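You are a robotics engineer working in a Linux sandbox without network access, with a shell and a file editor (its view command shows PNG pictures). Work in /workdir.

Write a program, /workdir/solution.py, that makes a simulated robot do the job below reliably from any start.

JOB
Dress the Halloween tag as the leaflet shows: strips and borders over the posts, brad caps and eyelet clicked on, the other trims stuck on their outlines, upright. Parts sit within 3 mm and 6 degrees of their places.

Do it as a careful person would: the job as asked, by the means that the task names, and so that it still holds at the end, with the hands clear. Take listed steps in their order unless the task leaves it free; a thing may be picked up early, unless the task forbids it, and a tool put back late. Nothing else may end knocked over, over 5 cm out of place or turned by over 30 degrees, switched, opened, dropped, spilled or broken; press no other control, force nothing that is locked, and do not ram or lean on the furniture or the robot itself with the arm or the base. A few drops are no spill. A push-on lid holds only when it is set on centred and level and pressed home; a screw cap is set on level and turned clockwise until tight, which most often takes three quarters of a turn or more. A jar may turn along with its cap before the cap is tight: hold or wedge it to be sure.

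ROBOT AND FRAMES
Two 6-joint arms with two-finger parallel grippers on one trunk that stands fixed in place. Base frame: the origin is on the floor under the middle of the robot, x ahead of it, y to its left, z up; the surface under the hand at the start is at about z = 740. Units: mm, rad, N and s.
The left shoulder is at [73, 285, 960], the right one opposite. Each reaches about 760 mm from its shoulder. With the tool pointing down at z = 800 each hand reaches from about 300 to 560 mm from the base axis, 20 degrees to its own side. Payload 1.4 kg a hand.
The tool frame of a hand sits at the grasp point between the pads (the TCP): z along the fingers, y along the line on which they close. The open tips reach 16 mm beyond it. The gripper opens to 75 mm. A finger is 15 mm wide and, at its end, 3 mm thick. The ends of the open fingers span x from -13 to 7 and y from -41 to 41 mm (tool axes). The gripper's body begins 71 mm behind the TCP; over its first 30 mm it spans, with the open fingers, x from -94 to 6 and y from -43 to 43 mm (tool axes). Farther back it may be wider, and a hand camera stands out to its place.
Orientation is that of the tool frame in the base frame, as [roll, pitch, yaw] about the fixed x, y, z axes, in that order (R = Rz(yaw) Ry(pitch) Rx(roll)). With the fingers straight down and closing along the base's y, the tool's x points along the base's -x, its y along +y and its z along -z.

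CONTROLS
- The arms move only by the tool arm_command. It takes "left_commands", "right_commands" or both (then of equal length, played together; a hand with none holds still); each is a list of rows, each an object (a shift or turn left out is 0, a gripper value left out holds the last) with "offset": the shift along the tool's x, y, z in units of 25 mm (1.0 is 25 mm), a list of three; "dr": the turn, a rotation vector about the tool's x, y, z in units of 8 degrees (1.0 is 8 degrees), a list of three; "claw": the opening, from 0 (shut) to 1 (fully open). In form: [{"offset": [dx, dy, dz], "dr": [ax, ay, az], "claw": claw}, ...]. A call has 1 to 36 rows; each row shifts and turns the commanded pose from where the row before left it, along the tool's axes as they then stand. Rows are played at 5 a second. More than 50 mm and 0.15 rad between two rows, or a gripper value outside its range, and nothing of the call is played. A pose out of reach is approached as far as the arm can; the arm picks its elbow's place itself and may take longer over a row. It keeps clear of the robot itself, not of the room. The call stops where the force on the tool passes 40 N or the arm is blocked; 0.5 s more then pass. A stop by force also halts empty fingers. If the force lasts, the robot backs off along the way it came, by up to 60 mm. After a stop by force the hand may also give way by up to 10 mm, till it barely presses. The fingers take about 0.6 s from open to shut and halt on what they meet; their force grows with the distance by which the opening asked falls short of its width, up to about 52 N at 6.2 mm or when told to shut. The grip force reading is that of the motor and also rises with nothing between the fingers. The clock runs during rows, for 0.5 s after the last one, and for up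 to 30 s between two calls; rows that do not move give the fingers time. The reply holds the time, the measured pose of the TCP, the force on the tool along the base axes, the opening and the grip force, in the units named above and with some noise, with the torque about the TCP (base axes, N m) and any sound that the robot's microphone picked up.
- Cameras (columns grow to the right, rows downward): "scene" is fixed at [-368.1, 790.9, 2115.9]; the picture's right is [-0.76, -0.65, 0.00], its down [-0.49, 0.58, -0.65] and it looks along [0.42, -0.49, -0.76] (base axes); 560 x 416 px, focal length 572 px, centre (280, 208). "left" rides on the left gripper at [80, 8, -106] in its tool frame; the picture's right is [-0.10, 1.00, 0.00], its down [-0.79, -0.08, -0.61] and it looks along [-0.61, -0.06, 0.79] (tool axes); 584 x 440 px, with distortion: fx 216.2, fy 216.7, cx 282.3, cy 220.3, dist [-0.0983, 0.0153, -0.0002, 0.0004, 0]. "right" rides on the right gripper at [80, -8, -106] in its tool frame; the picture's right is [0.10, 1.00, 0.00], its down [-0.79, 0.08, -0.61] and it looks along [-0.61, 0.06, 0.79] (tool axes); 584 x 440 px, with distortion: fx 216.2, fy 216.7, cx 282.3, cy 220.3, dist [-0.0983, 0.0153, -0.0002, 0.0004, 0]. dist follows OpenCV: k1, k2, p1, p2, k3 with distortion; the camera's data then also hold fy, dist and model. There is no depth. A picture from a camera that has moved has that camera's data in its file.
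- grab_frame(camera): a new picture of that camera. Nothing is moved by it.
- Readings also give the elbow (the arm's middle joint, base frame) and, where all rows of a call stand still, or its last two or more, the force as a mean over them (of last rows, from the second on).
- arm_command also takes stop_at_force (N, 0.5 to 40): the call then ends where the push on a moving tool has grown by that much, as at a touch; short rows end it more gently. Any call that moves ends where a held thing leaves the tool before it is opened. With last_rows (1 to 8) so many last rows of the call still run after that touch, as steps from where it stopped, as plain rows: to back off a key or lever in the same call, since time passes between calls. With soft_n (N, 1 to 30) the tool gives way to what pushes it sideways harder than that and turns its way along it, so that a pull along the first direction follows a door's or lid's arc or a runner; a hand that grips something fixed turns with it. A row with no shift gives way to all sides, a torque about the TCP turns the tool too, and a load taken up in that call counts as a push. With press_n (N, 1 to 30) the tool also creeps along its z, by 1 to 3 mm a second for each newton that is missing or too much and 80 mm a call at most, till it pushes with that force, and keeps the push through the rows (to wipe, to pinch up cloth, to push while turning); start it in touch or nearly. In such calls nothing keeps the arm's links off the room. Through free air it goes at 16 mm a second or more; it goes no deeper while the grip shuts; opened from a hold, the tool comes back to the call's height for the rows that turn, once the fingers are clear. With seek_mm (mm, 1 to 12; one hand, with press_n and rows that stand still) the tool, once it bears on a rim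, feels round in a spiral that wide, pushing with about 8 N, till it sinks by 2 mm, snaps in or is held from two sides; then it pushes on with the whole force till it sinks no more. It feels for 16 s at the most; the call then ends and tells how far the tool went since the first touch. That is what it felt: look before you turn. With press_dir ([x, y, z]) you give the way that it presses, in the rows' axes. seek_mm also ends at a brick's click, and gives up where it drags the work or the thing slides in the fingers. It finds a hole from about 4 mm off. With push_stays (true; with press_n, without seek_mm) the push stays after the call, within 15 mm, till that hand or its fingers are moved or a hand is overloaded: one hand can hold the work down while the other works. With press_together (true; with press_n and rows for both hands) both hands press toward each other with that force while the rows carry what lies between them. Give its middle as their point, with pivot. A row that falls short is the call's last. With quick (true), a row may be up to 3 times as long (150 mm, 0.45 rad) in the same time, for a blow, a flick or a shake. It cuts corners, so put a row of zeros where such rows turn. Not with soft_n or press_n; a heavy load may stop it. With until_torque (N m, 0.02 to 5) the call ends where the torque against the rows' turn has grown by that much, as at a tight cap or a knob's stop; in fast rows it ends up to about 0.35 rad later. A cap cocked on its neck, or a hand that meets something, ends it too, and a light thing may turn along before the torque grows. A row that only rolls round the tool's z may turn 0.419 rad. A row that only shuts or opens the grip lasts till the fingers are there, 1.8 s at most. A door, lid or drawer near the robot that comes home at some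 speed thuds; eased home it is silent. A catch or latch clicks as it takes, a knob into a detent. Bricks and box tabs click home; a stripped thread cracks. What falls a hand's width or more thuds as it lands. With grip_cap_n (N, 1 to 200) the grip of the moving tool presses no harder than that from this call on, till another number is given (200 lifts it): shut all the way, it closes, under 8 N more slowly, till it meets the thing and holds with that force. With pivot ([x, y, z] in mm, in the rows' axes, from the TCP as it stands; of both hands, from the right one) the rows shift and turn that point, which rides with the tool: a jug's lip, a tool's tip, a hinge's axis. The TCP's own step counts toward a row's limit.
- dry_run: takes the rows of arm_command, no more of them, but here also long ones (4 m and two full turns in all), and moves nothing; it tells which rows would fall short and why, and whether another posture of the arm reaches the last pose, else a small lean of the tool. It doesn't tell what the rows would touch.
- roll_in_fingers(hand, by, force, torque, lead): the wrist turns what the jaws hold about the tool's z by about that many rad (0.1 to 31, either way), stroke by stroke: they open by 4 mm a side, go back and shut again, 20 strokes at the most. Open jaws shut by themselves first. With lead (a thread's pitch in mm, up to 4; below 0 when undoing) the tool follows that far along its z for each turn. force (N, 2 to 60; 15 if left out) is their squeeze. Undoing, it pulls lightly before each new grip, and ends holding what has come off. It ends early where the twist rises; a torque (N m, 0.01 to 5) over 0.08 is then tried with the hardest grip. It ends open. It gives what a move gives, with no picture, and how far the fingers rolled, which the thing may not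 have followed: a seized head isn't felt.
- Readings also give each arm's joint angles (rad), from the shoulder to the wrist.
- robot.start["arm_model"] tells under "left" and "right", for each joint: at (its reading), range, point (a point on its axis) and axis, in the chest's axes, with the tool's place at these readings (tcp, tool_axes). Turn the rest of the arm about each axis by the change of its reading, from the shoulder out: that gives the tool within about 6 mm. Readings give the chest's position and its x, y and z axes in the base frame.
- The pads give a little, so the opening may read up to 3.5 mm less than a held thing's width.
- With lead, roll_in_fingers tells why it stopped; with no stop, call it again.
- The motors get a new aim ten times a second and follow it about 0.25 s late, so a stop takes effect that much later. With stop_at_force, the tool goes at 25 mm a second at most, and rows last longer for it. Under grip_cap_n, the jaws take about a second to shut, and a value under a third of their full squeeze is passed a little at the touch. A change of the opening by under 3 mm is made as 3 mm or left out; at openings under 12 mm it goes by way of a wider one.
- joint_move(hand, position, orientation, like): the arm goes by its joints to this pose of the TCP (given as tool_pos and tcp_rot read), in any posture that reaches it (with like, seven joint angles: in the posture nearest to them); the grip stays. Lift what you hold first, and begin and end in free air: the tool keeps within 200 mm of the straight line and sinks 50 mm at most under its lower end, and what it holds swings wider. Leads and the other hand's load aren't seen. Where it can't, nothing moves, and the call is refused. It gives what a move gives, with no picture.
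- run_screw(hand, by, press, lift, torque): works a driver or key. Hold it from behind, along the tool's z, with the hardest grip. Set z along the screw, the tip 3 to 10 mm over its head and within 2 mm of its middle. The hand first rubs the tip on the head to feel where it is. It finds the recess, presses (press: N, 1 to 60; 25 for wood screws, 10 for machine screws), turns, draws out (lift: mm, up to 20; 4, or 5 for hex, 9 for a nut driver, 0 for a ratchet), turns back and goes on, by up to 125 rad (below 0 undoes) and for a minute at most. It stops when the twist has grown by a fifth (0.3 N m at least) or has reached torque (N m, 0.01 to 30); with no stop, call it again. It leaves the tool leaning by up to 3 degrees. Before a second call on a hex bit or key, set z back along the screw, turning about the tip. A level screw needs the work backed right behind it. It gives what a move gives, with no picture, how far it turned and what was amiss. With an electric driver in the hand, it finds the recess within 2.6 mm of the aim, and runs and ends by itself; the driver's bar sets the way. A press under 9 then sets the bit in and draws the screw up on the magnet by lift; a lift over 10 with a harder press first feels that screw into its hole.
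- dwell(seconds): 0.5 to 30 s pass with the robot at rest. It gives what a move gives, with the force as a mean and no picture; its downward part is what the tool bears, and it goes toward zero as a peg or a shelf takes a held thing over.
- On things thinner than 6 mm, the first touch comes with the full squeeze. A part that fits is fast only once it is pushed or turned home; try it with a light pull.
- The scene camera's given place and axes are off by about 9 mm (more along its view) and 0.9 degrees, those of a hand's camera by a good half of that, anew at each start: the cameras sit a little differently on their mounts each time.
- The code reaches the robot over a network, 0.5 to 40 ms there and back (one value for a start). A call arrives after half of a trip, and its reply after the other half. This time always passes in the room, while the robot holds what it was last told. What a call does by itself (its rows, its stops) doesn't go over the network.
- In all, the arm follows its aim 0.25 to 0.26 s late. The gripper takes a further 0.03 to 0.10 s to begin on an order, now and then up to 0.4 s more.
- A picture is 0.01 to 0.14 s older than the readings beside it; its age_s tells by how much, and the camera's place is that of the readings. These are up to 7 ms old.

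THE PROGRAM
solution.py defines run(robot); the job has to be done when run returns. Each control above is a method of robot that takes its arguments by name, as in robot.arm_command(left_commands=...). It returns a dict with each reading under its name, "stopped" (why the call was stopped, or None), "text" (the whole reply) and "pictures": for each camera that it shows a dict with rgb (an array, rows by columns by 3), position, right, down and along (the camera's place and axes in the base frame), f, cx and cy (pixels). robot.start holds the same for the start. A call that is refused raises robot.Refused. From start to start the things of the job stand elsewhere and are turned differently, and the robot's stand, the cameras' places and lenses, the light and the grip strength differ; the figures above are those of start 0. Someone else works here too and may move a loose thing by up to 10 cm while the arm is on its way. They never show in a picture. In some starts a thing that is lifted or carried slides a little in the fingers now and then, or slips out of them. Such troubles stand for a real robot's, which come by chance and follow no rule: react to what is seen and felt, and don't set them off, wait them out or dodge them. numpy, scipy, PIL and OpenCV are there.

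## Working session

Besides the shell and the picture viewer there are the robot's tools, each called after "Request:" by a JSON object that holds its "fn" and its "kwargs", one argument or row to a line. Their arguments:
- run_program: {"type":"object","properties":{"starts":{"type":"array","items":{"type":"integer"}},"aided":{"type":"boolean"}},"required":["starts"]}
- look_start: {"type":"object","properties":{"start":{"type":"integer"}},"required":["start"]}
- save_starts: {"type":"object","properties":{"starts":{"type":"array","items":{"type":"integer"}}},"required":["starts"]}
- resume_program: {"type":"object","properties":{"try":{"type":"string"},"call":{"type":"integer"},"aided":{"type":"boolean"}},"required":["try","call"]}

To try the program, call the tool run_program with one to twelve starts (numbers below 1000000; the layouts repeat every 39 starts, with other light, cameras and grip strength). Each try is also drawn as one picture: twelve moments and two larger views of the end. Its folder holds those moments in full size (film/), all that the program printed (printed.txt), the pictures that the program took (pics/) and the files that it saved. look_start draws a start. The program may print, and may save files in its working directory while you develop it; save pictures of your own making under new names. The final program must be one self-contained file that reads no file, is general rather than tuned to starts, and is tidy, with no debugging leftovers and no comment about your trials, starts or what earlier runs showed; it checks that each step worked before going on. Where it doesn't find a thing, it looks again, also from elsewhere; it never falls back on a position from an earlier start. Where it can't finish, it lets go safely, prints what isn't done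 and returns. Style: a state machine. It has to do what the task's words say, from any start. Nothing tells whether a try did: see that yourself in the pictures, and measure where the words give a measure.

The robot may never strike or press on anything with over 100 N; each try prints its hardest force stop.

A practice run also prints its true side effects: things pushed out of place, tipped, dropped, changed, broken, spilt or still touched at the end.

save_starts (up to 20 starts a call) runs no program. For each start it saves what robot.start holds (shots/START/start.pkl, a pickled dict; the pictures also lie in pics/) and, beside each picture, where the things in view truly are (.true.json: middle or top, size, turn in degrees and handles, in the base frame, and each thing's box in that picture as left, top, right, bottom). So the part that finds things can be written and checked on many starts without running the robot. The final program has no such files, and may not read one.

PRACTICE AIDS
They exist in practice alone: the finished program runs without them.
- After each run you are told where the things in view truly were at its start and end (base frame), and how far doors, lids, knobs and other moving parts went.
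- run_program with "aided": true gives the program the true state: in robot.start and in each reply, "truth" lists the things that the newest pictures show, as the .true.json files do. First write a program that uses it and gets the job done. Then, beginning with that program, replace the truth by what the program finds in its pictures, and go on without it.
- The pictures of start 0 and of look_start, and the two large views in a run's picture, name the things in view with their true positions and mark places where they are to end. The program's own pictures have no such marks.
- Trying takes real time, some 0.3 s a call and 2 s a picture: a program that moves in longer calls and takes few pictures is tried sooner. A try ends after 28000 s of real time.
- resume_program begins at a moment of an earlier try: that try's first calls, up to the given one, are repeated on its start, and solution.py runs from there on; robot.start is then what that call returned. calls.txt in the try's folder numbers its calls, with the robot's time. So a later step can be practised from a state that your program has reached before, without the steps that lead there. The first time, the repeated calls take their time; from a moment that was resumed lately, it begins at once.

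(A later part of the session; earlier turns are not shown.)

Request:
{"fn": "run_program", "kwargs": {
  "starts": [665,667,671,677,679,680,685,686,688,692,696,698]
}}

```text
start 665: the program ran to its end; ended at 975 s after 767 calls; force stops 0; side effects: none; picture: runs/052_start665/film.png
truly, at the start (base frame, mm): glitter strip middle [490.0, 190.0, 757.0], turned -90.0 degrees; glitter strip middle [490.0, -20.0, 757.0], turned -90.0 degrees; pumpkin border middle [590.0, 315.0, 757.0], turned -90.0 degrees; bone border middle [525.0, 315.0, 757.0], turned -90.0 degrees; cat picture middle [450.0, 315.0, 759.0], turned -90.0 degrees; poison label middle [585.0, -105.0, 760.0], turned -90.0 degrees; venom label middle [585.0, -185.0, 760.0], turned -90.0 degrees; paper rosette middle [452.0, -98.0, 755.0], turned 87.0 degrees; paper rosette middle [516.0, -198.0, 763.0], turned -167.0 degrees; paper rosette middle [464.0, -166.0, 755.0], turned 69.0 degrees; chipboard bat middle [366.0, 315.0, 760.0], turned -90.0 degrees; brad cap middle [282.0, 155.0, 746.0], turned -19.0 degrees; brad cap middle [389.0, -58.0, 754.0], turned -45.0 degrees; brad cap middle [291.0, 67.0, 746.0], turned 45.0 degrees; brad cap middle [645.0, -286.0, 746.0], turned -41.0 degrees; tufted eyelet middle [460.0, -282.0, 749.0], turned -87.0 degrees
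truly, at the end (base frame, mm): glitter strip middle [478.0, 135.0, 754.0], turned -90.0 degrees; glitter strip middle [477.0, 35.0, 754.0], turned -90.0 degrees; pumpkin border middle [390.0, 85.0, 757.0], turned -90.0 degrees; bone border middle [565.0, 85.0, 757.0], turned -90.0 degrees; cat picture middle [523.0, 84.0, 756.0], turned -90.0 degrees; poison label middle [469.0, 105.0, 756.0], turned -90.0 degrees; venom label middle [469.0, 63.0, 757.0], turned -90.0 degrees; paper rosette middle [431.0, 113.0, 760.0], turned 102.0 degrees; paper rosette middle [430.0, 85.0, 760.0], turned -123.0 degrees; paper rosette middle [430.0, 58.0, 760.0], turned 128.0 degrees; chipboard bat middle [537.0, 75.0, 762.0], turned -90.0 degrees; brad cap middle [389.0, 135.0, 765.0], turned -17.0 degrees; brad cap middle [565.0, 135.0, 765.0], turned -15.0 degrees; brad cap middle [565.0, 35.0, 765.0], turned -137.0 degrees; brad cap middle [389.0, 35.0, 765.0], turned -22.0 degrees; tufted eyelet middle [593.0, 85.0, 764.0], turned -121.0 degrees
Setback in grip: the fingers have not closed on the brad cap
The tag is dressed.
calls 767 sim 975 real 2794 cpu 32 tries [1, 1, 1, 1, 1, 3, 1, 2, 1, 1, 1, 1, 1, 1, 1, 2]

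start 667: the program ran to its end; ended at 1112 s after 849 calls; force stops 0; side effects: none; picture: runs/052_start667/film.png
truly, at the start (base frame, mm): glitter strip middle [540.0, 90.0, 757.0], turned -90.0 degrees; glitter strip middle [540.0, -120.0, 757.0], turned -90.0 degrees; pumpkin border middle [640.0, 215.0, 757.0], turned -90.0 degrees; bone border middle [575.0, 215.0, 757.0], turned -90.0 degrees; cat picture middle [500.0, 215.0, 759.0], turned -90.0 degrees; poison label middle [635.0, -205.0, 760.0], turned -90.0 degrees; venom label middle [635.0, -285.0, 760.0], turned -90.0 degrees; paper rosette middle [522.0, -201.0, 755.0], turned 178.0 degrees; paper rosette middle [560.0, -245.0, 763.0], turned -90.0 degrees; paper rosette middle [560.0, -305.0, 763.0], turned -90.0 degrees; chipboard bat middle [416.0, 215.0, 760.0], turned -90.0 degrees; brad cap middle [449.0, -195.0, 754.0], turned 131.0 degrees; brad cap middle [450.0, -247.0, 754.0], turned -12.0 degrees; brad cap middle [366.0, -322.0, 754.0], turned 57.0 degrees; brad cap middle [435.0, -370.0, 746.0], turned -82.0 degrees; tufted eyelet middle [409.0, -411.0, 749.0], turned 147.0 degrees
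truly, at the end (base frame, mm): glitter strip middle [527.0, 34.0, 754.0], turned -90.0 degrees; glitter strip middle [527.0, -66.0, 754.0], turned -90.0 degrees; pumpkin border middle [440.0, -16.0, 757.0], turned -90.0 degrees; bone border middle [615.0, -15.0, 757.0], turned -90.0 degrees; cat picture middle [573.0, -14.0, 755.0], turned -90.0 degrees; poison label middle [519.0, 5.0, 756.0], turned -89.0 degrees; venom label middle [520.0, -37.0, 756.0], turned -90.0 degrees; paper rosette middle [480.0, 12.0, 760.0], turned -152.0 degrees; paper rosette middle [481.0, -15.0, 760.0], turned -30.0 degrees; paper rosette middle [481.0, -44.0, 760.0], turned -15.0 degrees; chipboard bat middle [587.0, -25.0, 761.0], turned -89.0 degrees; brad cap middle [616.0, 35.0, 765.0], turned 162.0 degrees; brad cap middle [616.0, -65.0, 765.0], turned -9.0 degrees; brad cap middle [440.0, 34.0, 765.0], turned 103.0 degrees; brad cap middle [440.0, -66.0, 765.0], turned 102.0 degrees; tufted eyelet middle [644.0, -15.0, 764.0], turned -151.0 degrees
Setback in grip: the eyelet is not between the fingers
The tag is dressed.
calls 849 sim 1112 real 3299 cpu 52 tries [1, 1, 1, 2, 1, 1, 1, 3, 1, 1, 2, 2, 1, 1, 1, 3]

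start 671: the program ran to its end; ended at 857 s after 675 calls; force stops 0; side effects: none; picture: runs/052_start671/film.png
truly, at the start (base frame, mm): glitter strip middle [490.0, 140.0, 757.0], turned -90.0 degrees; glitter strip middle [490.0, -70.0, 757.0], turned -90.0 degrees; pumpkin border middle [590.0, 265.0, 757.0], turned -90.0 degrees; bone border middle [525.0, 265.0, 757.0], turned -90.0 degrees; cat picture middle [450.0, 265.0, 759.0], turned -90.0 degrees; poison label middle [585.0, -155.0, 760.0], turned -90.0 degrees; venom label middle [585.0, -235.0, 760.0], turned -90.0 degrees; paper rosette middle [528.0, -116.0, 755.0], turned -139.0 degrees; paper rosette middle [510.0, -195.0, 763.0], turned -90.0 degrees; paper rosette middle [460.0, -251.0, 755.0], turned 63.0 degrees; chipboard bat middle [366.0, 265.0, 760.0], turned -90.0 degrees; brad cap middle [468.0, -358.0, 746.0], turned -86.0 degrees; brad cap middle [313.0, -105.0, 754.0], turned 164.0 degrees; brad cap middle [286.0, -199.0, 746.0], turned 112.0 degrees; brad cap middle [510.0, -322.0, 746.0], turned 75.0 degrees; tufted eyelet middle [383.0, -245.0, 757.0], turned 180.0 degrees
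truly, at the end (base frame, mm): glitter strip middle [478.0, 85.0, 754.0], turned -90.0 degrees; glitter strip middle [478.0, -15.0, 754.0], turned -90.0 degrees; pumpkin border middle [390.0, 35.0, 757.0], turned -90.0 degrees; bone border middle [566.0, 35.0, 757.0], turned -90.0 degrees; cat picture middle [523.0, 35.0, 755.0], turned -90.0 degrees; poison label middle [469.0, 56.0, 756.0], turned -89.0 degrees; venom label middle [470.0, 15.0, 757.0], turned -90.0 degrees; paper rosette middle [431.0, 62.0, 760.0], turned -110.0 degrees; paper rosette middle [431.0, 35.0, 760.0], turned -30.0 degrees; paper rosette middle [430.0, 7.0, 760.0], turned 168.0 degrees; chipboard bat middle [538.0, 25.0, 761.0], turned -90.0 degrees; brad cap middle [389.0, -15.0, 765.0], turned -26.0 degrees; brad cap middle [566.0, 85.0, 765.0], turned -151.0 degrees; brad cap middle [390.0, 85.0, 765.0], turned -139.0 degrees; brad cap middle [565.0, -15.0, 765.0], turned 103.0 degrees; tufted eyelet middle [594.0, 35.0, 764.0], turned 149.0 degrees
The tag is dressed.
calls 675 sim 857 real 2225 cpu 26 tries [1, 1, 1, 1, 1, 1, 1, 1, 1, 1, 1, 1, 1, 1, 1, 1]

start 677: the program ran to its end; ended at 1158 s after 971 calls; force stops 0; side effects: none; picture: runs/052_start677/film.png
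truly, at the start (base frame, mm): glitter strip middle [490.0, 140.0, 757.0], turned -90.0 degrees; glitter strip middle [490.0, -70.0, 757.0], turned -90.0 degrees; pumpkin border middle [590.0, 265.0, 757.0], turned -90.0 degrees; bone border middle [525.0, 265.0, 757.0], turned -90.0 degrees; cat picture middle [450.0, 265.0, 759.0], turned -90.0 degrees; poison label middle [585.0, -155.0, 760.0], turned -90.0 degrees; venom label middle [585.0, -235.0, 760.0], turned -90.0 degrees; paper rosette middle [492.0, -111.0, 755.0], turned 113.0 degrees; paper rosette middle [486.0, -265.0, 755.0], turned -138.0 degrees; paper rosette middle [464.0, -202.0, 755.0], turned 34.0 degrees; chipboard bat middle [366.0, 265.0, 760.0], turned -90.0 degrees; brad cap middle [280.0, -9.0, 746.0], turned 160.0 degrees; brad cap middle [584.0, -316.0, 746.0], turned 160.0 degrees; brad cap middle [548.0, -198.0, 754.0], turned 120.0 degrees; brad cap middle [370.0, -336.0, 746.0], turned -50.0 degrees; tufted eyelet middle [350.0, 142.0, 757.0], turned 120.0 degrees
truly, at the end (base frame, mm): glitter strip middle [478.0, 85.0, 754.0], turned -90.0 degrees; glitter strip middle [478.0, -15.0, 754.0], turned -90.0 degrees; pumpkin border middle [390.0, 35.0, 757.0], turned -90.0 degrees; bone border middle [566.0, 35.0, 757.0], turned -90.0 degrees; cat picture middle [523.0, 35.0, 755.0], turned -90.0 degrees; poison label middle [470.0, 55.0, 756.0], turned -90.0 degrees; venom label middle [469.0, 14.0, 756.0], turned -90.0 degrees; paper rosette middle [432.0, 63.0, 760.0], turned 83.0 degrees; paper rosette middle [430.0, 34.0, 760.0], turned -78.0 degrees; paper rosette middle [431.0, 7.0, 760.0], turned 109.0 degrees; chipboard bat middle [537.0, 25.0, 761.0], turned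 -89.0 degrees; brad cap middle [566.0, -15.0, 765.0], turned 113.0 degrees; brad cap middle [390.0, -15.0, 765.0], turned 157.0 degrees; brad cap middle [566.0, 85.0, 765.0], turned 135.0 degrees; brad cap middle [390.0, 85.0, 765.0], turned 114.0 degrees; tufted eyelet middle [594.0, 35.0, 764.0], turned 174.0 degrees
Setback in seat: the brad cap does not go over its posts
The brad cap has not clicked; taking it anew where it stands.
The tag is dressed.
calls 971 sim 1158 real 2334 cpu 39 tries [1, 1, 1, 1, 1, 1, 1, 6, 1, 1, 1, 1, 1, 1, 1, 2]

start 679: the program ran to its end; ended at 1365 s after 997 calls; force stops 0; side effects: none; picture: runs/052_start679/film.png
truly, at the start (base frame, mm): glitter strip middle [540.0, 40.0, 757.0], turned -90.0 degrees; glitter strip middle [540.0, -170.0, 757.0], turned -90.0 degrees; pumpkin border middle [640.0, 165.0, 757.0], turned -90.0 degrees; bone border middle [575.0, 165.0, 757.0], turned -90.0 degrees; cat picture middle [500.0, 165.0, 759.0], turned -90.0 degrees; poison label middle [635.0, -255.0, 760.0], turned -90.0 degrees; venom label middle [635.0, -335.0, 760.0], turned -90.0 degrees; paper rosette middle [560.0, -235.0, 763.0], turned -90.0 degrees; paper rosette middle [560.0, -295.0, 763.0], turned -90.0 degrees; paper rosette middle [541.0, -346.0, 757.0], turned -19.0 degrees; chipboard bat middle [416.0, 165.0, 760.0], turned -90.0 degrees; brad cap middle [340.0, 8.0, 746.0], turned 33.0 degrees; brad cap middle [336.0, -139.0, 746.0], turned -76.0 degrees; brad cap middle [498.0, -259.0, 754.0], turned 100.0 degrees; brad cap middle [664.0, -202.0, 754.0], turned -128.0 degrees; tufted eyelet middle [434.0, -203.0, 757.0], turned 106.0 degrees
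truly, at the end (base frame, mm): glitter strip middle [527.0, -15.0, 754.0], turned -90.0 degrees; glitter strip middle [527.0, -115.0, 754.0], turned -90.0 degrees; pumpkin border middle [440.0, -65.0, 757.0], turned -90.0 degrees; bone border middle [615.0, -65.0, 757.0], turned -90.0 degrees; cat picture middle [572.0, -66.0, 755.0], turned -90.0 degrees; poison label middle [519.0, -45.0, 756.0], turned -90.0 degrees; venom label middle [520.0, -87.0, 757.0], turned -90.0 degrees; paper rosette middle [481.0, -38.0, 760.0], turned -60.0 degrees; paper rosette middle [481.0, -65.0, 760.0], turned -14.0 degrees; paper rosette middle [480.0, -93.0, 760.0], turned 84.0 degrees; chipboard bat middle [587.0, -76.0, 761.0], turned -90.0 degrees; brad cap middle [439.0, -16.0, 765.0], turned -28.0 degrees; brad cap middle [440.0, -116.0, 765.0], turned -76.0 degrees; brad cap middle [616.0, -115.0, 765.0], turned 132.0 degrees; brad cap middle [615.0, -15.0, 765.0], turned -160.0 degrees; tufted eyelet middle [643.0, -65.0, 764.0], turned -120.0 degrees
Setback in grip: the fingers have not closed on the pumpkin border x3
The brad cap is not where it was. x16
The tag is dressed.
calls 997 sim 1365 real 3277 cpu 73 tries [1, 1, 1, 7, 17, 1, 3, 1, 2, 2, 2, 2, 1, 1, 2, 2]

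start 680: the program ran to its end; ended at 868 s after 641 calls; force stops 0; side effects: none; picture: runs/052_start680/film.png
truly, at the start (base frame, mm): glitter strip middle [390.0, 190.0, 757.0], turned -90.0 degrees; glitter strip middle [390.0, -20.0, 757.0], turned -90.0 degrees; pumpkin border middle [490.0, 315.0, 757.0], turned -90.0 degrees; bone border middle [425.0, 315.0, 757.0], turned -90.0 degrees; cat picture middle [350.0, 315.0, 759.0], turned -90.0 degrees; poison label middle [485.0, -105.0, 760.0], turned -90.0 degrees; venom label middle [485.0, -185.0, 760.0], turned -90.0 degrees; paper rosette middle [389.0, -108.0, 755.0], turned -4.0 degrees; paper rosette middle [357.0, -185.0, 755.0], turned 125.0 degrees; paper rosette middle [410.0, -205.0, 763.0], turned -90.0 degrees; chipboard bat middle [266.0, 315.0, 760.0], turned -90.0 degrees; brad cap middle [444.0, -316.0, 746.0], turned 10.0 degrees; brad cap middle [259.0, -182.0, 754.0], turned 21.0 degrees; brad cap middle [178.0, -86.0, 746.0], turned -125.0 degrees; brad cap middle [282.0, -306.0, 746.0], turned 122.0 degrees; tufted eyelet middle [298.0, -104.0, 757.0], turned -166.0 degrees
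truly, at the end (base frame, mm): glitter strip middle [377.0, 135.0, 754.0], turned -90.0 degrees; glitter strip middle [378.0, 35.0, 754.0], turned -90.0 degrees; pumpkin border middle [290.0, 85.0, 757.0], turned -90.0 degrees; bone border middle [465.0, 85.0, 757.0], turned -90.0 degrees; cat picture middle [422.0, 84.0, 755.0], turned -90.0 degrees; poison label middle [370.0, 105.0, 756.0], turned -90.0 degrees; venom label middle [370.0, 63.0, 756.0], turned -90.0 degrees; paper rosette middle [330.0, 112.0, 760.0], turned 25.0 degrees; paper rosette middle [330.0, 84.0, 760.0], turned -174.0 degrees; paper rosette middle [330.0, 56.0, 760.0], turned -45.0 degrees; chipboard bat middle [438.0, 76.0, 761.0], turned -90.0 degrees; brad cap middle [290.0, 34.0, 765.0], turned 75.0 degrees; brad cap middle [466.0, 35.0, 765.0], turned 70.0 degrees; brad cap middle [289.0, 134.0, 765.0], turned -57.0 degrees; tufted eyelet middle [493.0, 85.0, 764.0], turned -120.0 degrees; cotton napkin middle [604.0, -388.0, 763.0], its own corners [[610.0, -398.0, 741.0], [564.0, -485.0, 741.0], [629.0, -414.0, 741.0], [651.0, -266.0, 741.0]], 21% lying open
The tag is dressed.
calls 641 sim 868 real 1862 cpu 28 tries [1, 1, 1, 1, 3, 1, 1, 1, 1, 1, 1, 1, 1, 1, 1, 2]

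start 685: the program ran to its end; ended at 1382 s after 1218 calls; force stops 0; side effects: none; picture: runs/052_start685/film.png
truly, at the start (base frame, mm): glitter strip middle [440.0, 90.0, 757.0], turned -90.0 degrees; glitter strip middle [440.0, -120.0, 757.0], turned -90.0 degrees; pumpkin border middle [540.0, 215.0, 757.0], turned -90.0 degrees; bone border middle [475.0, 215.0, 757.0], turned -90.0 degrees; cat picture middle [400.0, 215.0, 759.0], turned -90.0 degrees; poison label middle [535.0, -205.0, 760.0], turned -90.0 degrees; venom label middle [535.0, -285.0, 760.0], turned -90.0 degrees; paper rosette middle [459.0, -148.0, 755.0], turned -172.0 degrees; paper rosette middle [460.0, -245.0, 763.0], turned -90.0 degrees; paper rosette middle [460.0, -305.0, 763.0], turned -90.0 degrees; chipboard bat middle [316.0, 215.0, 760.0], turned -90.0 degrees; brad cap middle [359.0, -375.0, 746.0], turned -33.0 degrees; brad cap middle [383.0, -203.0, 754.0], turned -59.0 degrees; brad cap middle [251.0, -267.0, 749.0], turned 45.0 degrees; brad cap middle [296.0, -11.0, 754.0], turned 48.0 degrees; tufted eyelet middle [538.0, -379.0, 749.0], turned -87.0 degrees
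truly, at the end (base frame, mm): glitter strip middle [428.0, 35.0, 754.0], turned -90.0 degrees; glitter strip middle [428.0, -65.0, 754.0], turned -90.0 degrees; pumpkin border middle [340.0, -15.0, 757.0], turned -90.0 degrees; bone border middle [516.0, -15.0, 757.0], turned -90.0 degrees; cat picture middle [473.0, -15.0, 755.0], turned -90.0 degrees; poison label middle [420.0, 5.0, 756.0], turned -91.0 degrees; venom label middle [420.0, -36.0, 756.0], turned -90.0 degrees; paper rosette middle [381.0, 13.0, 760.0], turned -142.0 degrees; paper rosette middle [381.0, -14.0, 760.0], turned -15.0 degrees; paper rosette middle [381.0, -43.0, 760.0], turned -15.0 degrees; chipboard bat middle [489.0, -25.0, 761.0], turned -90.0 degrees; brad cap middle [340.0, -65.0, 765.0], turned 28.0 degrees; brad cap middle [516.0, -65.0, 765.0], turned 61.0 degrees; brad cap middle [340.0, 35.0, 765.0], turned 8.0 degrees; brad cap middle [516.0, 35.0, 765.0], turned 108.0 degrees; tufted eyelet middle [544.0, -15.0, 764.0], turned -123.0 degrees
Setback in grip: stopped in row 4 (left hand): the held thing left the tool; the commanded pose is now the measured one
The brad cap has not clicked; taking it anew where it stands.
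The eyelet has not clicked; taking it anew where it stands.
The tag is dressed.
calls 1218 sim 1382 real 3372 cpu 33 tries [1, 1, 1, 2, 1, 1, 2, 1, 1, 1, 1, 1, 1, 1, 1, 3]

start 686: the program ran to its end; ended at 1034 s after 845 calls; force stops 0; side effects: none; picture: runs/052_start686/film.png
truly, at the start (base frame, mm): glitter strip middle [440.0, 140.0, 757.0], turned -90.0 degrees; glitter strip middle [440.0, -70.0, 757.0], turned -90.0 degrees; pumpkin border middle [540.0, 265.0, 757.0], turned -90.0 degrees; bone border middle [475.0, 265.0, 757.0], turned -90.0 degrees; cat picture middle [400.0, 265.0, 759.0], turned -90.0 degrees; poison label middle [535.0, -155.0, 760.0], turned -90.0 degrees; venom label middle [535.0, -235.0, 760.0], turned -90.0 degrees; paper rosette middle [400.0, -105.0, 755.0], turned -68.0 degrees; paper rosette middle [439.0, -196.0, 755.0], turned -108.0 degrees; paper rosette middle [428.0, -245.0, 755.0], turned 4.0 degrees; chipboard bat middle [316.0, 265.0, 760.0], turned -90.0 degrees; brad cap middle [230.0, -11.0, 746.0], turned -54.0 degrees; brad cap middle [232.0, 133.0, 746.0], turned -22.0 degrees; brad cap middle [679.0, -214.0, 746.0], turned -83.0 degrees; brad cap middle [537.0, -294.0, 754.0], turned 24.0 degrees; tufted eyelet middle [435.0, -331.0, 749.0], turned 134.0 degrees
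truly, at the end (base frame, mm): glitter strip middle [428.0, 85.0, 754.0], turned -90.0 degrees; glitter strip middle [428.0, -15.0, 754.0], turned -90.0 degrees; pumpkin border middle [340.0, 35.0, 757.0], turned -90.0 degrees; bone border middle [516.0, 35.0, 757.0], turned -90.0 degrees; cat picture middle [473.0, 35.0, 755.0], turned -90.0 degrees; poison label middle [419.0, 54.0, 756.0], turned -90.0 degrees; venom label middle [419.0, 14.0, 756.0], turned -90.0 degrees; paper rosette middle [379.0, 63.0, 760.0], turned -18.0 degrees; paper rosette middle [380.0, 35.0, 760.0], turned -49.0 degrees; paper rosette middle [380.0, 8.0, 760.0], turned 77.0 degrees; chipboard bat middle [488.0, 25.0, 761.0], turned -90.0 degrees; brad cap middle [339.0, 84.0, 765.0], turned -25.0 degrees; brad cap middle [515.0, 85.0, 765.0], turned 129.0 degrees; brad cap middle [516.0, -15.0, 765.0], turned -40.0 degrees; brad cap middle [340.0, -16.0, 765.0], turned 156.0 degrees; tufted eyelet middle [544.0, 35.0, 764.0], turned -148.0 degrees
Setback in carry: stopped in row 17 (left hand): the held thing left the tool; the commanded pose is now the measured one
Setback in carry: the venom label sits badly in the fingers
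The eyelet has not clicked; taking it anew where it stands.
The tag is dressed.
calls 845 sim 1034 real 2127 cpu 31 tries [1, 1, 1, 1, 1, 2, 1, 2, 2, 1, 1, 2, 1, 1, 1, 4]

start 688: the program ran to its end; ended at 1911 s after 1467 calls; force stops 0; side effects: none; picture: runs/052_start688/film.png
truly, at the start (base frame, mm): glitter strip middle [540.0, 90.0, 757.0], turned -90.0 degrees; glitter strip middle [540.0, -120.0, 757.0], turned -90.0 degrees; pumpkin border middle [640.0, 215.0, 757.0], turned -90.0 degrees; bone border middle [575.0, 215.0, 757.0], turned -90.0 degrees; cat picture middle [500.0, 215.0, 759.0], turned -90.0 degrees; poison label middle [635.0, -205.0, 760.0], turned -90.0 degrees; venom label middle [635.0, -285.0, 760.0], turned -90.0 degrees; paper rosette middle [514.0, -211.0, 755.0], turned -34.0 degrees; paper rosette middle [560.0, -245.0, 763.0], turned -90.0 degrees; paper rosette middle [520.0, -305.0, 755.0], turned 18.0 degrees; chipboard bat middle [416.0, 215.0, 760.0], turned -90.0 degrees; brad cap middle [402.0, -142.0, 754.0], turned 22.0 degrees; brad cap middle [336.0, -71.0, 746.0], turned -145.0 degrees; brad cap middle [666.0, -122.0, 754.0], turned 14.0 degrees; brad cap middle [673.0, -304.0, 754.0], turned -129.0 degrees; tufted eyelet middle [437.0, -277.0, 757.0], turned 58.0 degrees
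truly, at the end (base frame, mm): glitter strip middle [528.0, -65.0, 754.0], turned -90.0 degrees; pumpkin border middle [440.0, -15.0, 757.0], turned -90.0 degrees; bone border middle [616.0, -15.0, 757.0], turned -90.0 degrees; cat picture middle [572.0, -16.0, 756.0], turned -90.0 degrees; poison label middle [520.0, 5.0, 757.0], turned -90.0 degrees; venom label middle [520.0, -36.0, 756.0], turned -90.0 degrees; paper rosette middle [481.0, 13.0, 760.0], turned -4.0 degrees; paper rosette middle [480.0, -14.0, 760.0], turned -30.0 degrees; paper rosette middle [480.0, -42.0, 760.0], turned 121.0 degrees; chipboard bat middle [588.0, -26.0, 762.0], turned -91.0 degrees; brad cap middle [615.0, -66.0, 765.0], turned 21.0 degrees; brad cap middle [440.0, 35.0, 765.0], turned -32.0 degrees; brad cap middle [439.0, -65.0, 765.0], turned -61.0 degrees; tufted eyelet middle [644.0, -16.0, 765.0], turned -119.0 degrees; tag project board middle [525.0, -15.0, 748.0], turned -90.0 degrees; jumbo tag middle [540.0, -15.0, 756.0], turned -90.0 degrees
TIMEOUT
Setback in carry: stopped in row 1 (right hand): the held thing left the tool; the commanded pose is now the measured one
Setback in carry: the bone border sits badly in the fingers
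Setback in grip: the fingers have not closed on the pumpkin border
The brad cap is not where it was. x4
No brad cap is in reach; looking again.
Setback in seat: the brad cap does not go over its posts
Setback in lay: the cat picture does not come down on its outline
The eyelet has not clicked; taking it anew where it stands.
The eyelet is not where it was.
calls 1467 sim 1911 real 3600 cpu 96 tries [2, 1, 2, 3, 1, 1, 1, 12, 2, 2, 2, 2, 1, 1, 1, 20]

start 692: the program ran to its end; ended at 849 s after 675 calls; force stops 0; side effects: none; picture: runs/052_start692/film.png
truly, at the start (base frame, mm): glitter strip middle [490.0, 90.0, 757.0], turned -90.0 degrees; glitter strip middle [490.0, -120.0, 757.0], turned -90.0 degrees; pumpkin border middle [590.0, 215.0, 757.0], turned -90.0 degrees; bone border middle [525.0, 215.0, 757.0], turned -90.0 degrees; cat picture middle [450.0, 215.0, 759.0], turned -90.0 degrees; poison label middle [585.0, -205.0, 760.0], turned -90.0 degrees; venom label middle [585.0, -285.0, 760.0], turned -90.0 degrees; paper rosette middle [453.0, -183.0, 755.0], turned 130.0 degrees; paper rosette middle [469.0, -254.0, 755.0], turned -156.0 degrees; paper rosette middle [492.0, -301.0, 758.0], turned 38.0 degrees; chipboard bat middle [366.0, 215.0, 760.0], turned -90.0 degrees; brad cap middle [457.0, -340.0, 754.0], turned 49.0 degrees; brad cap middle [423.0, -296.0, 754.0], turned -176.0 degrees; brad cap middle [281.0, 93.0, 746.0], turned -18.0 degrees; brad cap middle [336.0, -101.0, 754.0], turned -165.0 degrees; tufted eyelet middle [354.0, 75.0, 757.0], turned -2.0 degrees
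truly, at the end (base frame, mm): glitter strip middle [478.0, 34.0, 754.0], turned -90.0 degrees; glitter strip middle [478.0, -66.0, 754.0], turned -90.0 degrees; pumpkin border middle [391.0, -16.0, 757.0], turned -90.0 degrees; bone border middle [566.0, -16.0, 757.0], turned -90.0 degrees; cat picture middle [524.0, -15.0, 756.0], turned -90.0 degrees; poison label middle [470.0, 5.0, 757.0], turned -90.0 degrees; venom label middle [470.0, -36.0, 756.0], turned -90.0 degrees; paper rosette middle [431.0, 12.0, 760.0], turned 159.0 degrees; paper rosette middle [431.0, -15.0, 760.0], turned -81.0 degrees; paper rosette middle [431.0, -43.0, 760.0], turned 125.0 degrees; chipboard bat middle [537.0, -25.0, 761.0], turned -90.0 degrees; brad cap middle [390.0, -65.0, 765.0], turned 93.0 degrees; brad cap middle [566.0, -65.0, 765.0], turned -145.0 degrees; brad cap middle [390.0, 35.0, 765.0], turned 31.0 degrees; brad cap middle [566.0, 35.0, 765.0], turned -138.0 degrees; tufted eyelet middle [594.0, -15.0, 764.0], turned 150.0 degrees
The tag is dressed.
calls 675 sim 849 real 2252 cpu 30 tries [1, 1, 1, 1, 1, 1, 1, 1, 1, 1, 1, 1, 1, 1, 1, 2]

start 696: the program ran to its end; ended at 750 s after 584 calls; force stops 0; side effects: none; picture: runs/052_start696/film.png
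truly, at the start (base frame, mm): glitter strip middle [390.0, 90.0, 757.0], turned -90.0 degrees; glitter strip middle [390.0, -120.0, 757.0], turned -90.0 degrees; pumpkin border middle [490.0, 215.0, 757.0], turned -90.0 degrees; bone border middle [425.0, 215.0, 757.0], turned -90.0 degrees; cat picture middle [350.0, 215.0, 759.0], turned -90.0 degrees; poison label middle [485.0, -205.0, 760.0], turned -90.0 degrees; venom label middle [485.0, -285.0, 760.0], turned -90.0 degrees; paper rosette middle [406.0, -141.0, 755.0], turned -27.0 degrees; paper rosette middle [394.0, -268.0, 755.0], turned 173.0 degrees; paper rosette middle [410.0, -305.0, 763.0], turned -90.0 degrees; chipboard bat middle [266.0, 215.0, 760.0], turned -90.0 degrees; brad cap middle [516.0, -129.0, 754.0], turned -19.0 degrees; brad cap middle [492.0, -393.0, 746.0], turned -159.0 degrees; brad cap middle [238.0, -85.0, 754.0], turned 81.0 degrees; brad cap middle [282.0, -377.0, 746.0], turned 87.0 degrees; tufted eyelet middle [221.0, -367.0, 749.0], turned -180.0 degrees
truly, at the end (base frame, mm): glitter strip middle [378.0, 35.0, 754.0], turned -90.0 degrees; glitter strip middle [378.0, -65.0, 754.0], turned -90.0 degrees; pumpkin border middle [291.0, -15.0, 757.0], turned -90.0 degrees; bone border middle [465.0, -14.0, 757.0], turned -90.0 degrees; cat picture middle [423.0, -15.0, 755.0], turned -90.0 degrees; poison label middle [370.0, 5.0, 756.0], turned -90.0 degrees; venom label middle [370.0, -35.0, 756.0], turned -90.0 degrees; paper rosette middle [330.0, 12.0, 760.0], turned 33.0 degrees; paper rosette middle [330.0, -16.0, 760.0], turned -142.0 degrees; paper rosette middle [331.0, -45.0, 760.0], turned -15.0 degrees; chipboard bat middle [438.0, -25.0, 762.0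], turned -90.0 degrees; brad cap middle [466.0, 35.0, 765.0], turned -64.0 degrees; brad cap middle [290.0, -65.0, 765.0], turned -98.0 degrees; brad cap middle [466.0, -65.0, 765.0], turned -23.0 degrees; brad cap middle [290.0, 35.0, 765.0], turned 177.0 degrees; tufted eyelet middle [494.0, -14.0, 764.0], turned -120.0 degrees
Setback in approach: the right hand has no way there x3
The tag is dressed.
calls 584 sim 750 real 1414 cpu 28 tries [1, 1, 1, 1, 1, 1, 1, 1, 1, 1, 1, 1, 1, 1, 1, 5]

start 698: the program ran to its end; ended at 1065 s after 832 calls; force stops 0; side effects: none; picture: runs/052_start698/film.png
truly, at the start (base frame, mm): glitter strip middle [490.0, 140.0, 757.0], turned -90.0 degrees; glitter strip middle [490.0, -70.0, 757.0], turned -90.0 degrees; pumpkin border middle [590.0, 265.0, 757.0], turned -90.0 degrees; bone border middle [525.0, 265.0, 757.0], turned -90.0 degrees; cat picture middle [450.0, 265.0, 759.0], turned -90.0 degrees; poison label middle [585.0, -155.0, 760.0], turned -90.0 degrees; venom label middle [585.0, -235.0, 760.0], turned -90.0 degrees; paper rosette middle [493.0, -114.0, 755.0], turned 147.0 degrees; paper rosette middle [463.0, -215.0, 755.0], turned 17.0 degrees; paper rosette middle [513.0, -228.0, 755.0], turned 139.0 degrees; chipboard bat middle [366.0, 265.0, 760.0], turned -90.0 degrees; brad cap middle [291.0, -143.0, 746.0], turned -21.0 degrees; brad cap middle [521.0, -291.0, 754.0], turned 40.0 degrees; brad cap middle [416.0, -106.0, 754.0], turned -169.0 degrees; brad cap middle [341.0, 79.0, 754.0], turned -19.0 degrees; tufted eyelet middle [279.0, -70.0, 749.0], turned 110.0 degrees
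truly, at the end (base frame, mm): glitter strip middle [478.0, 85.0, 754.0], turned -90.0 degrees; glitter strip middle [477.0, -16.0, 754.0], turned -90.0 degrees; pumpkin border middle [390.0, 34.0, 757.0], turned -90.0 degrees; bone border middle [566.0, 35.0, 757.0], turned -90.0 degrees; cat picture middle [522.0, 36.0, 756.0], turned -90.0 degrees; poison label middle [470.0, 54.0, 756.0], turned -90.0 degrees; venom label middle [469.0, 13.0, 756.0], turned -90.0 degrees; paper rosette middle [430.0, 63.0, 760.0], turned -138.0 degrees; paper rosette middle [431.0, 35.0, 760.0], turned -58.0 degrees; paper rosette middle [430.0, 6.0, 760.0], turned -178.0 degrees; chipboard bat middle [537.0, 25.0, 762.0], turned -90.0 degrees; brad cap middle [390.0, 84.0, 765.0], turned 151.0 degrees; brad cap middle [390.0, -16.0, 765.0], turned 176.0 degrees; brad cap middle [566.0, -15.0, 765.0], turned -166.0 degrees; brad cap middle [566.0, 85.0, 765.0], turned -8.0 degrees; tufted eyelet middle [594.0, 35.0, 764.0], turned -164.0 degrees
Setback in carry: the poison label sits badly in the fingers
The eyelet has not clicked; taking it anew where it stands.
The tag is dressed.
calls 832 sim 1065 real 3136 cpu 37 tries [1, 1, 1, 1, 1, 1, 3, 2, 2, 1, 3, 1, 1, 1, 1, 3]
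```

```bash
cd /workdir && ls && wc -l src/*.py && ls runs | tail -30
```

```text
dev
pics
runs
shots
solution.py
src
start0
tmp
tools
   166 src/a_geometry.py
   224 src/b_kit.py
   314 src/c_vision.py
   323 src/d_arm.py
   127 src/e_room.py
   230 src/f_bench.py
   333 src/g_plan.py
   538 src/h_job.py
  2255 total
050_start571
050_start588
050_start589
050_start594
050_start601
050_start610
051_start624
051_start625
051_start627
051_start630
051_start631
051_start633
051_start639
051_start643
051_start654
051_start658
051_start660
051_start662
052_start665
052_start667
052_start671
052_start677
052_start679
052_start680
052_start685
052_start686
052_start688
052_start692
052_start696
052_start698
```

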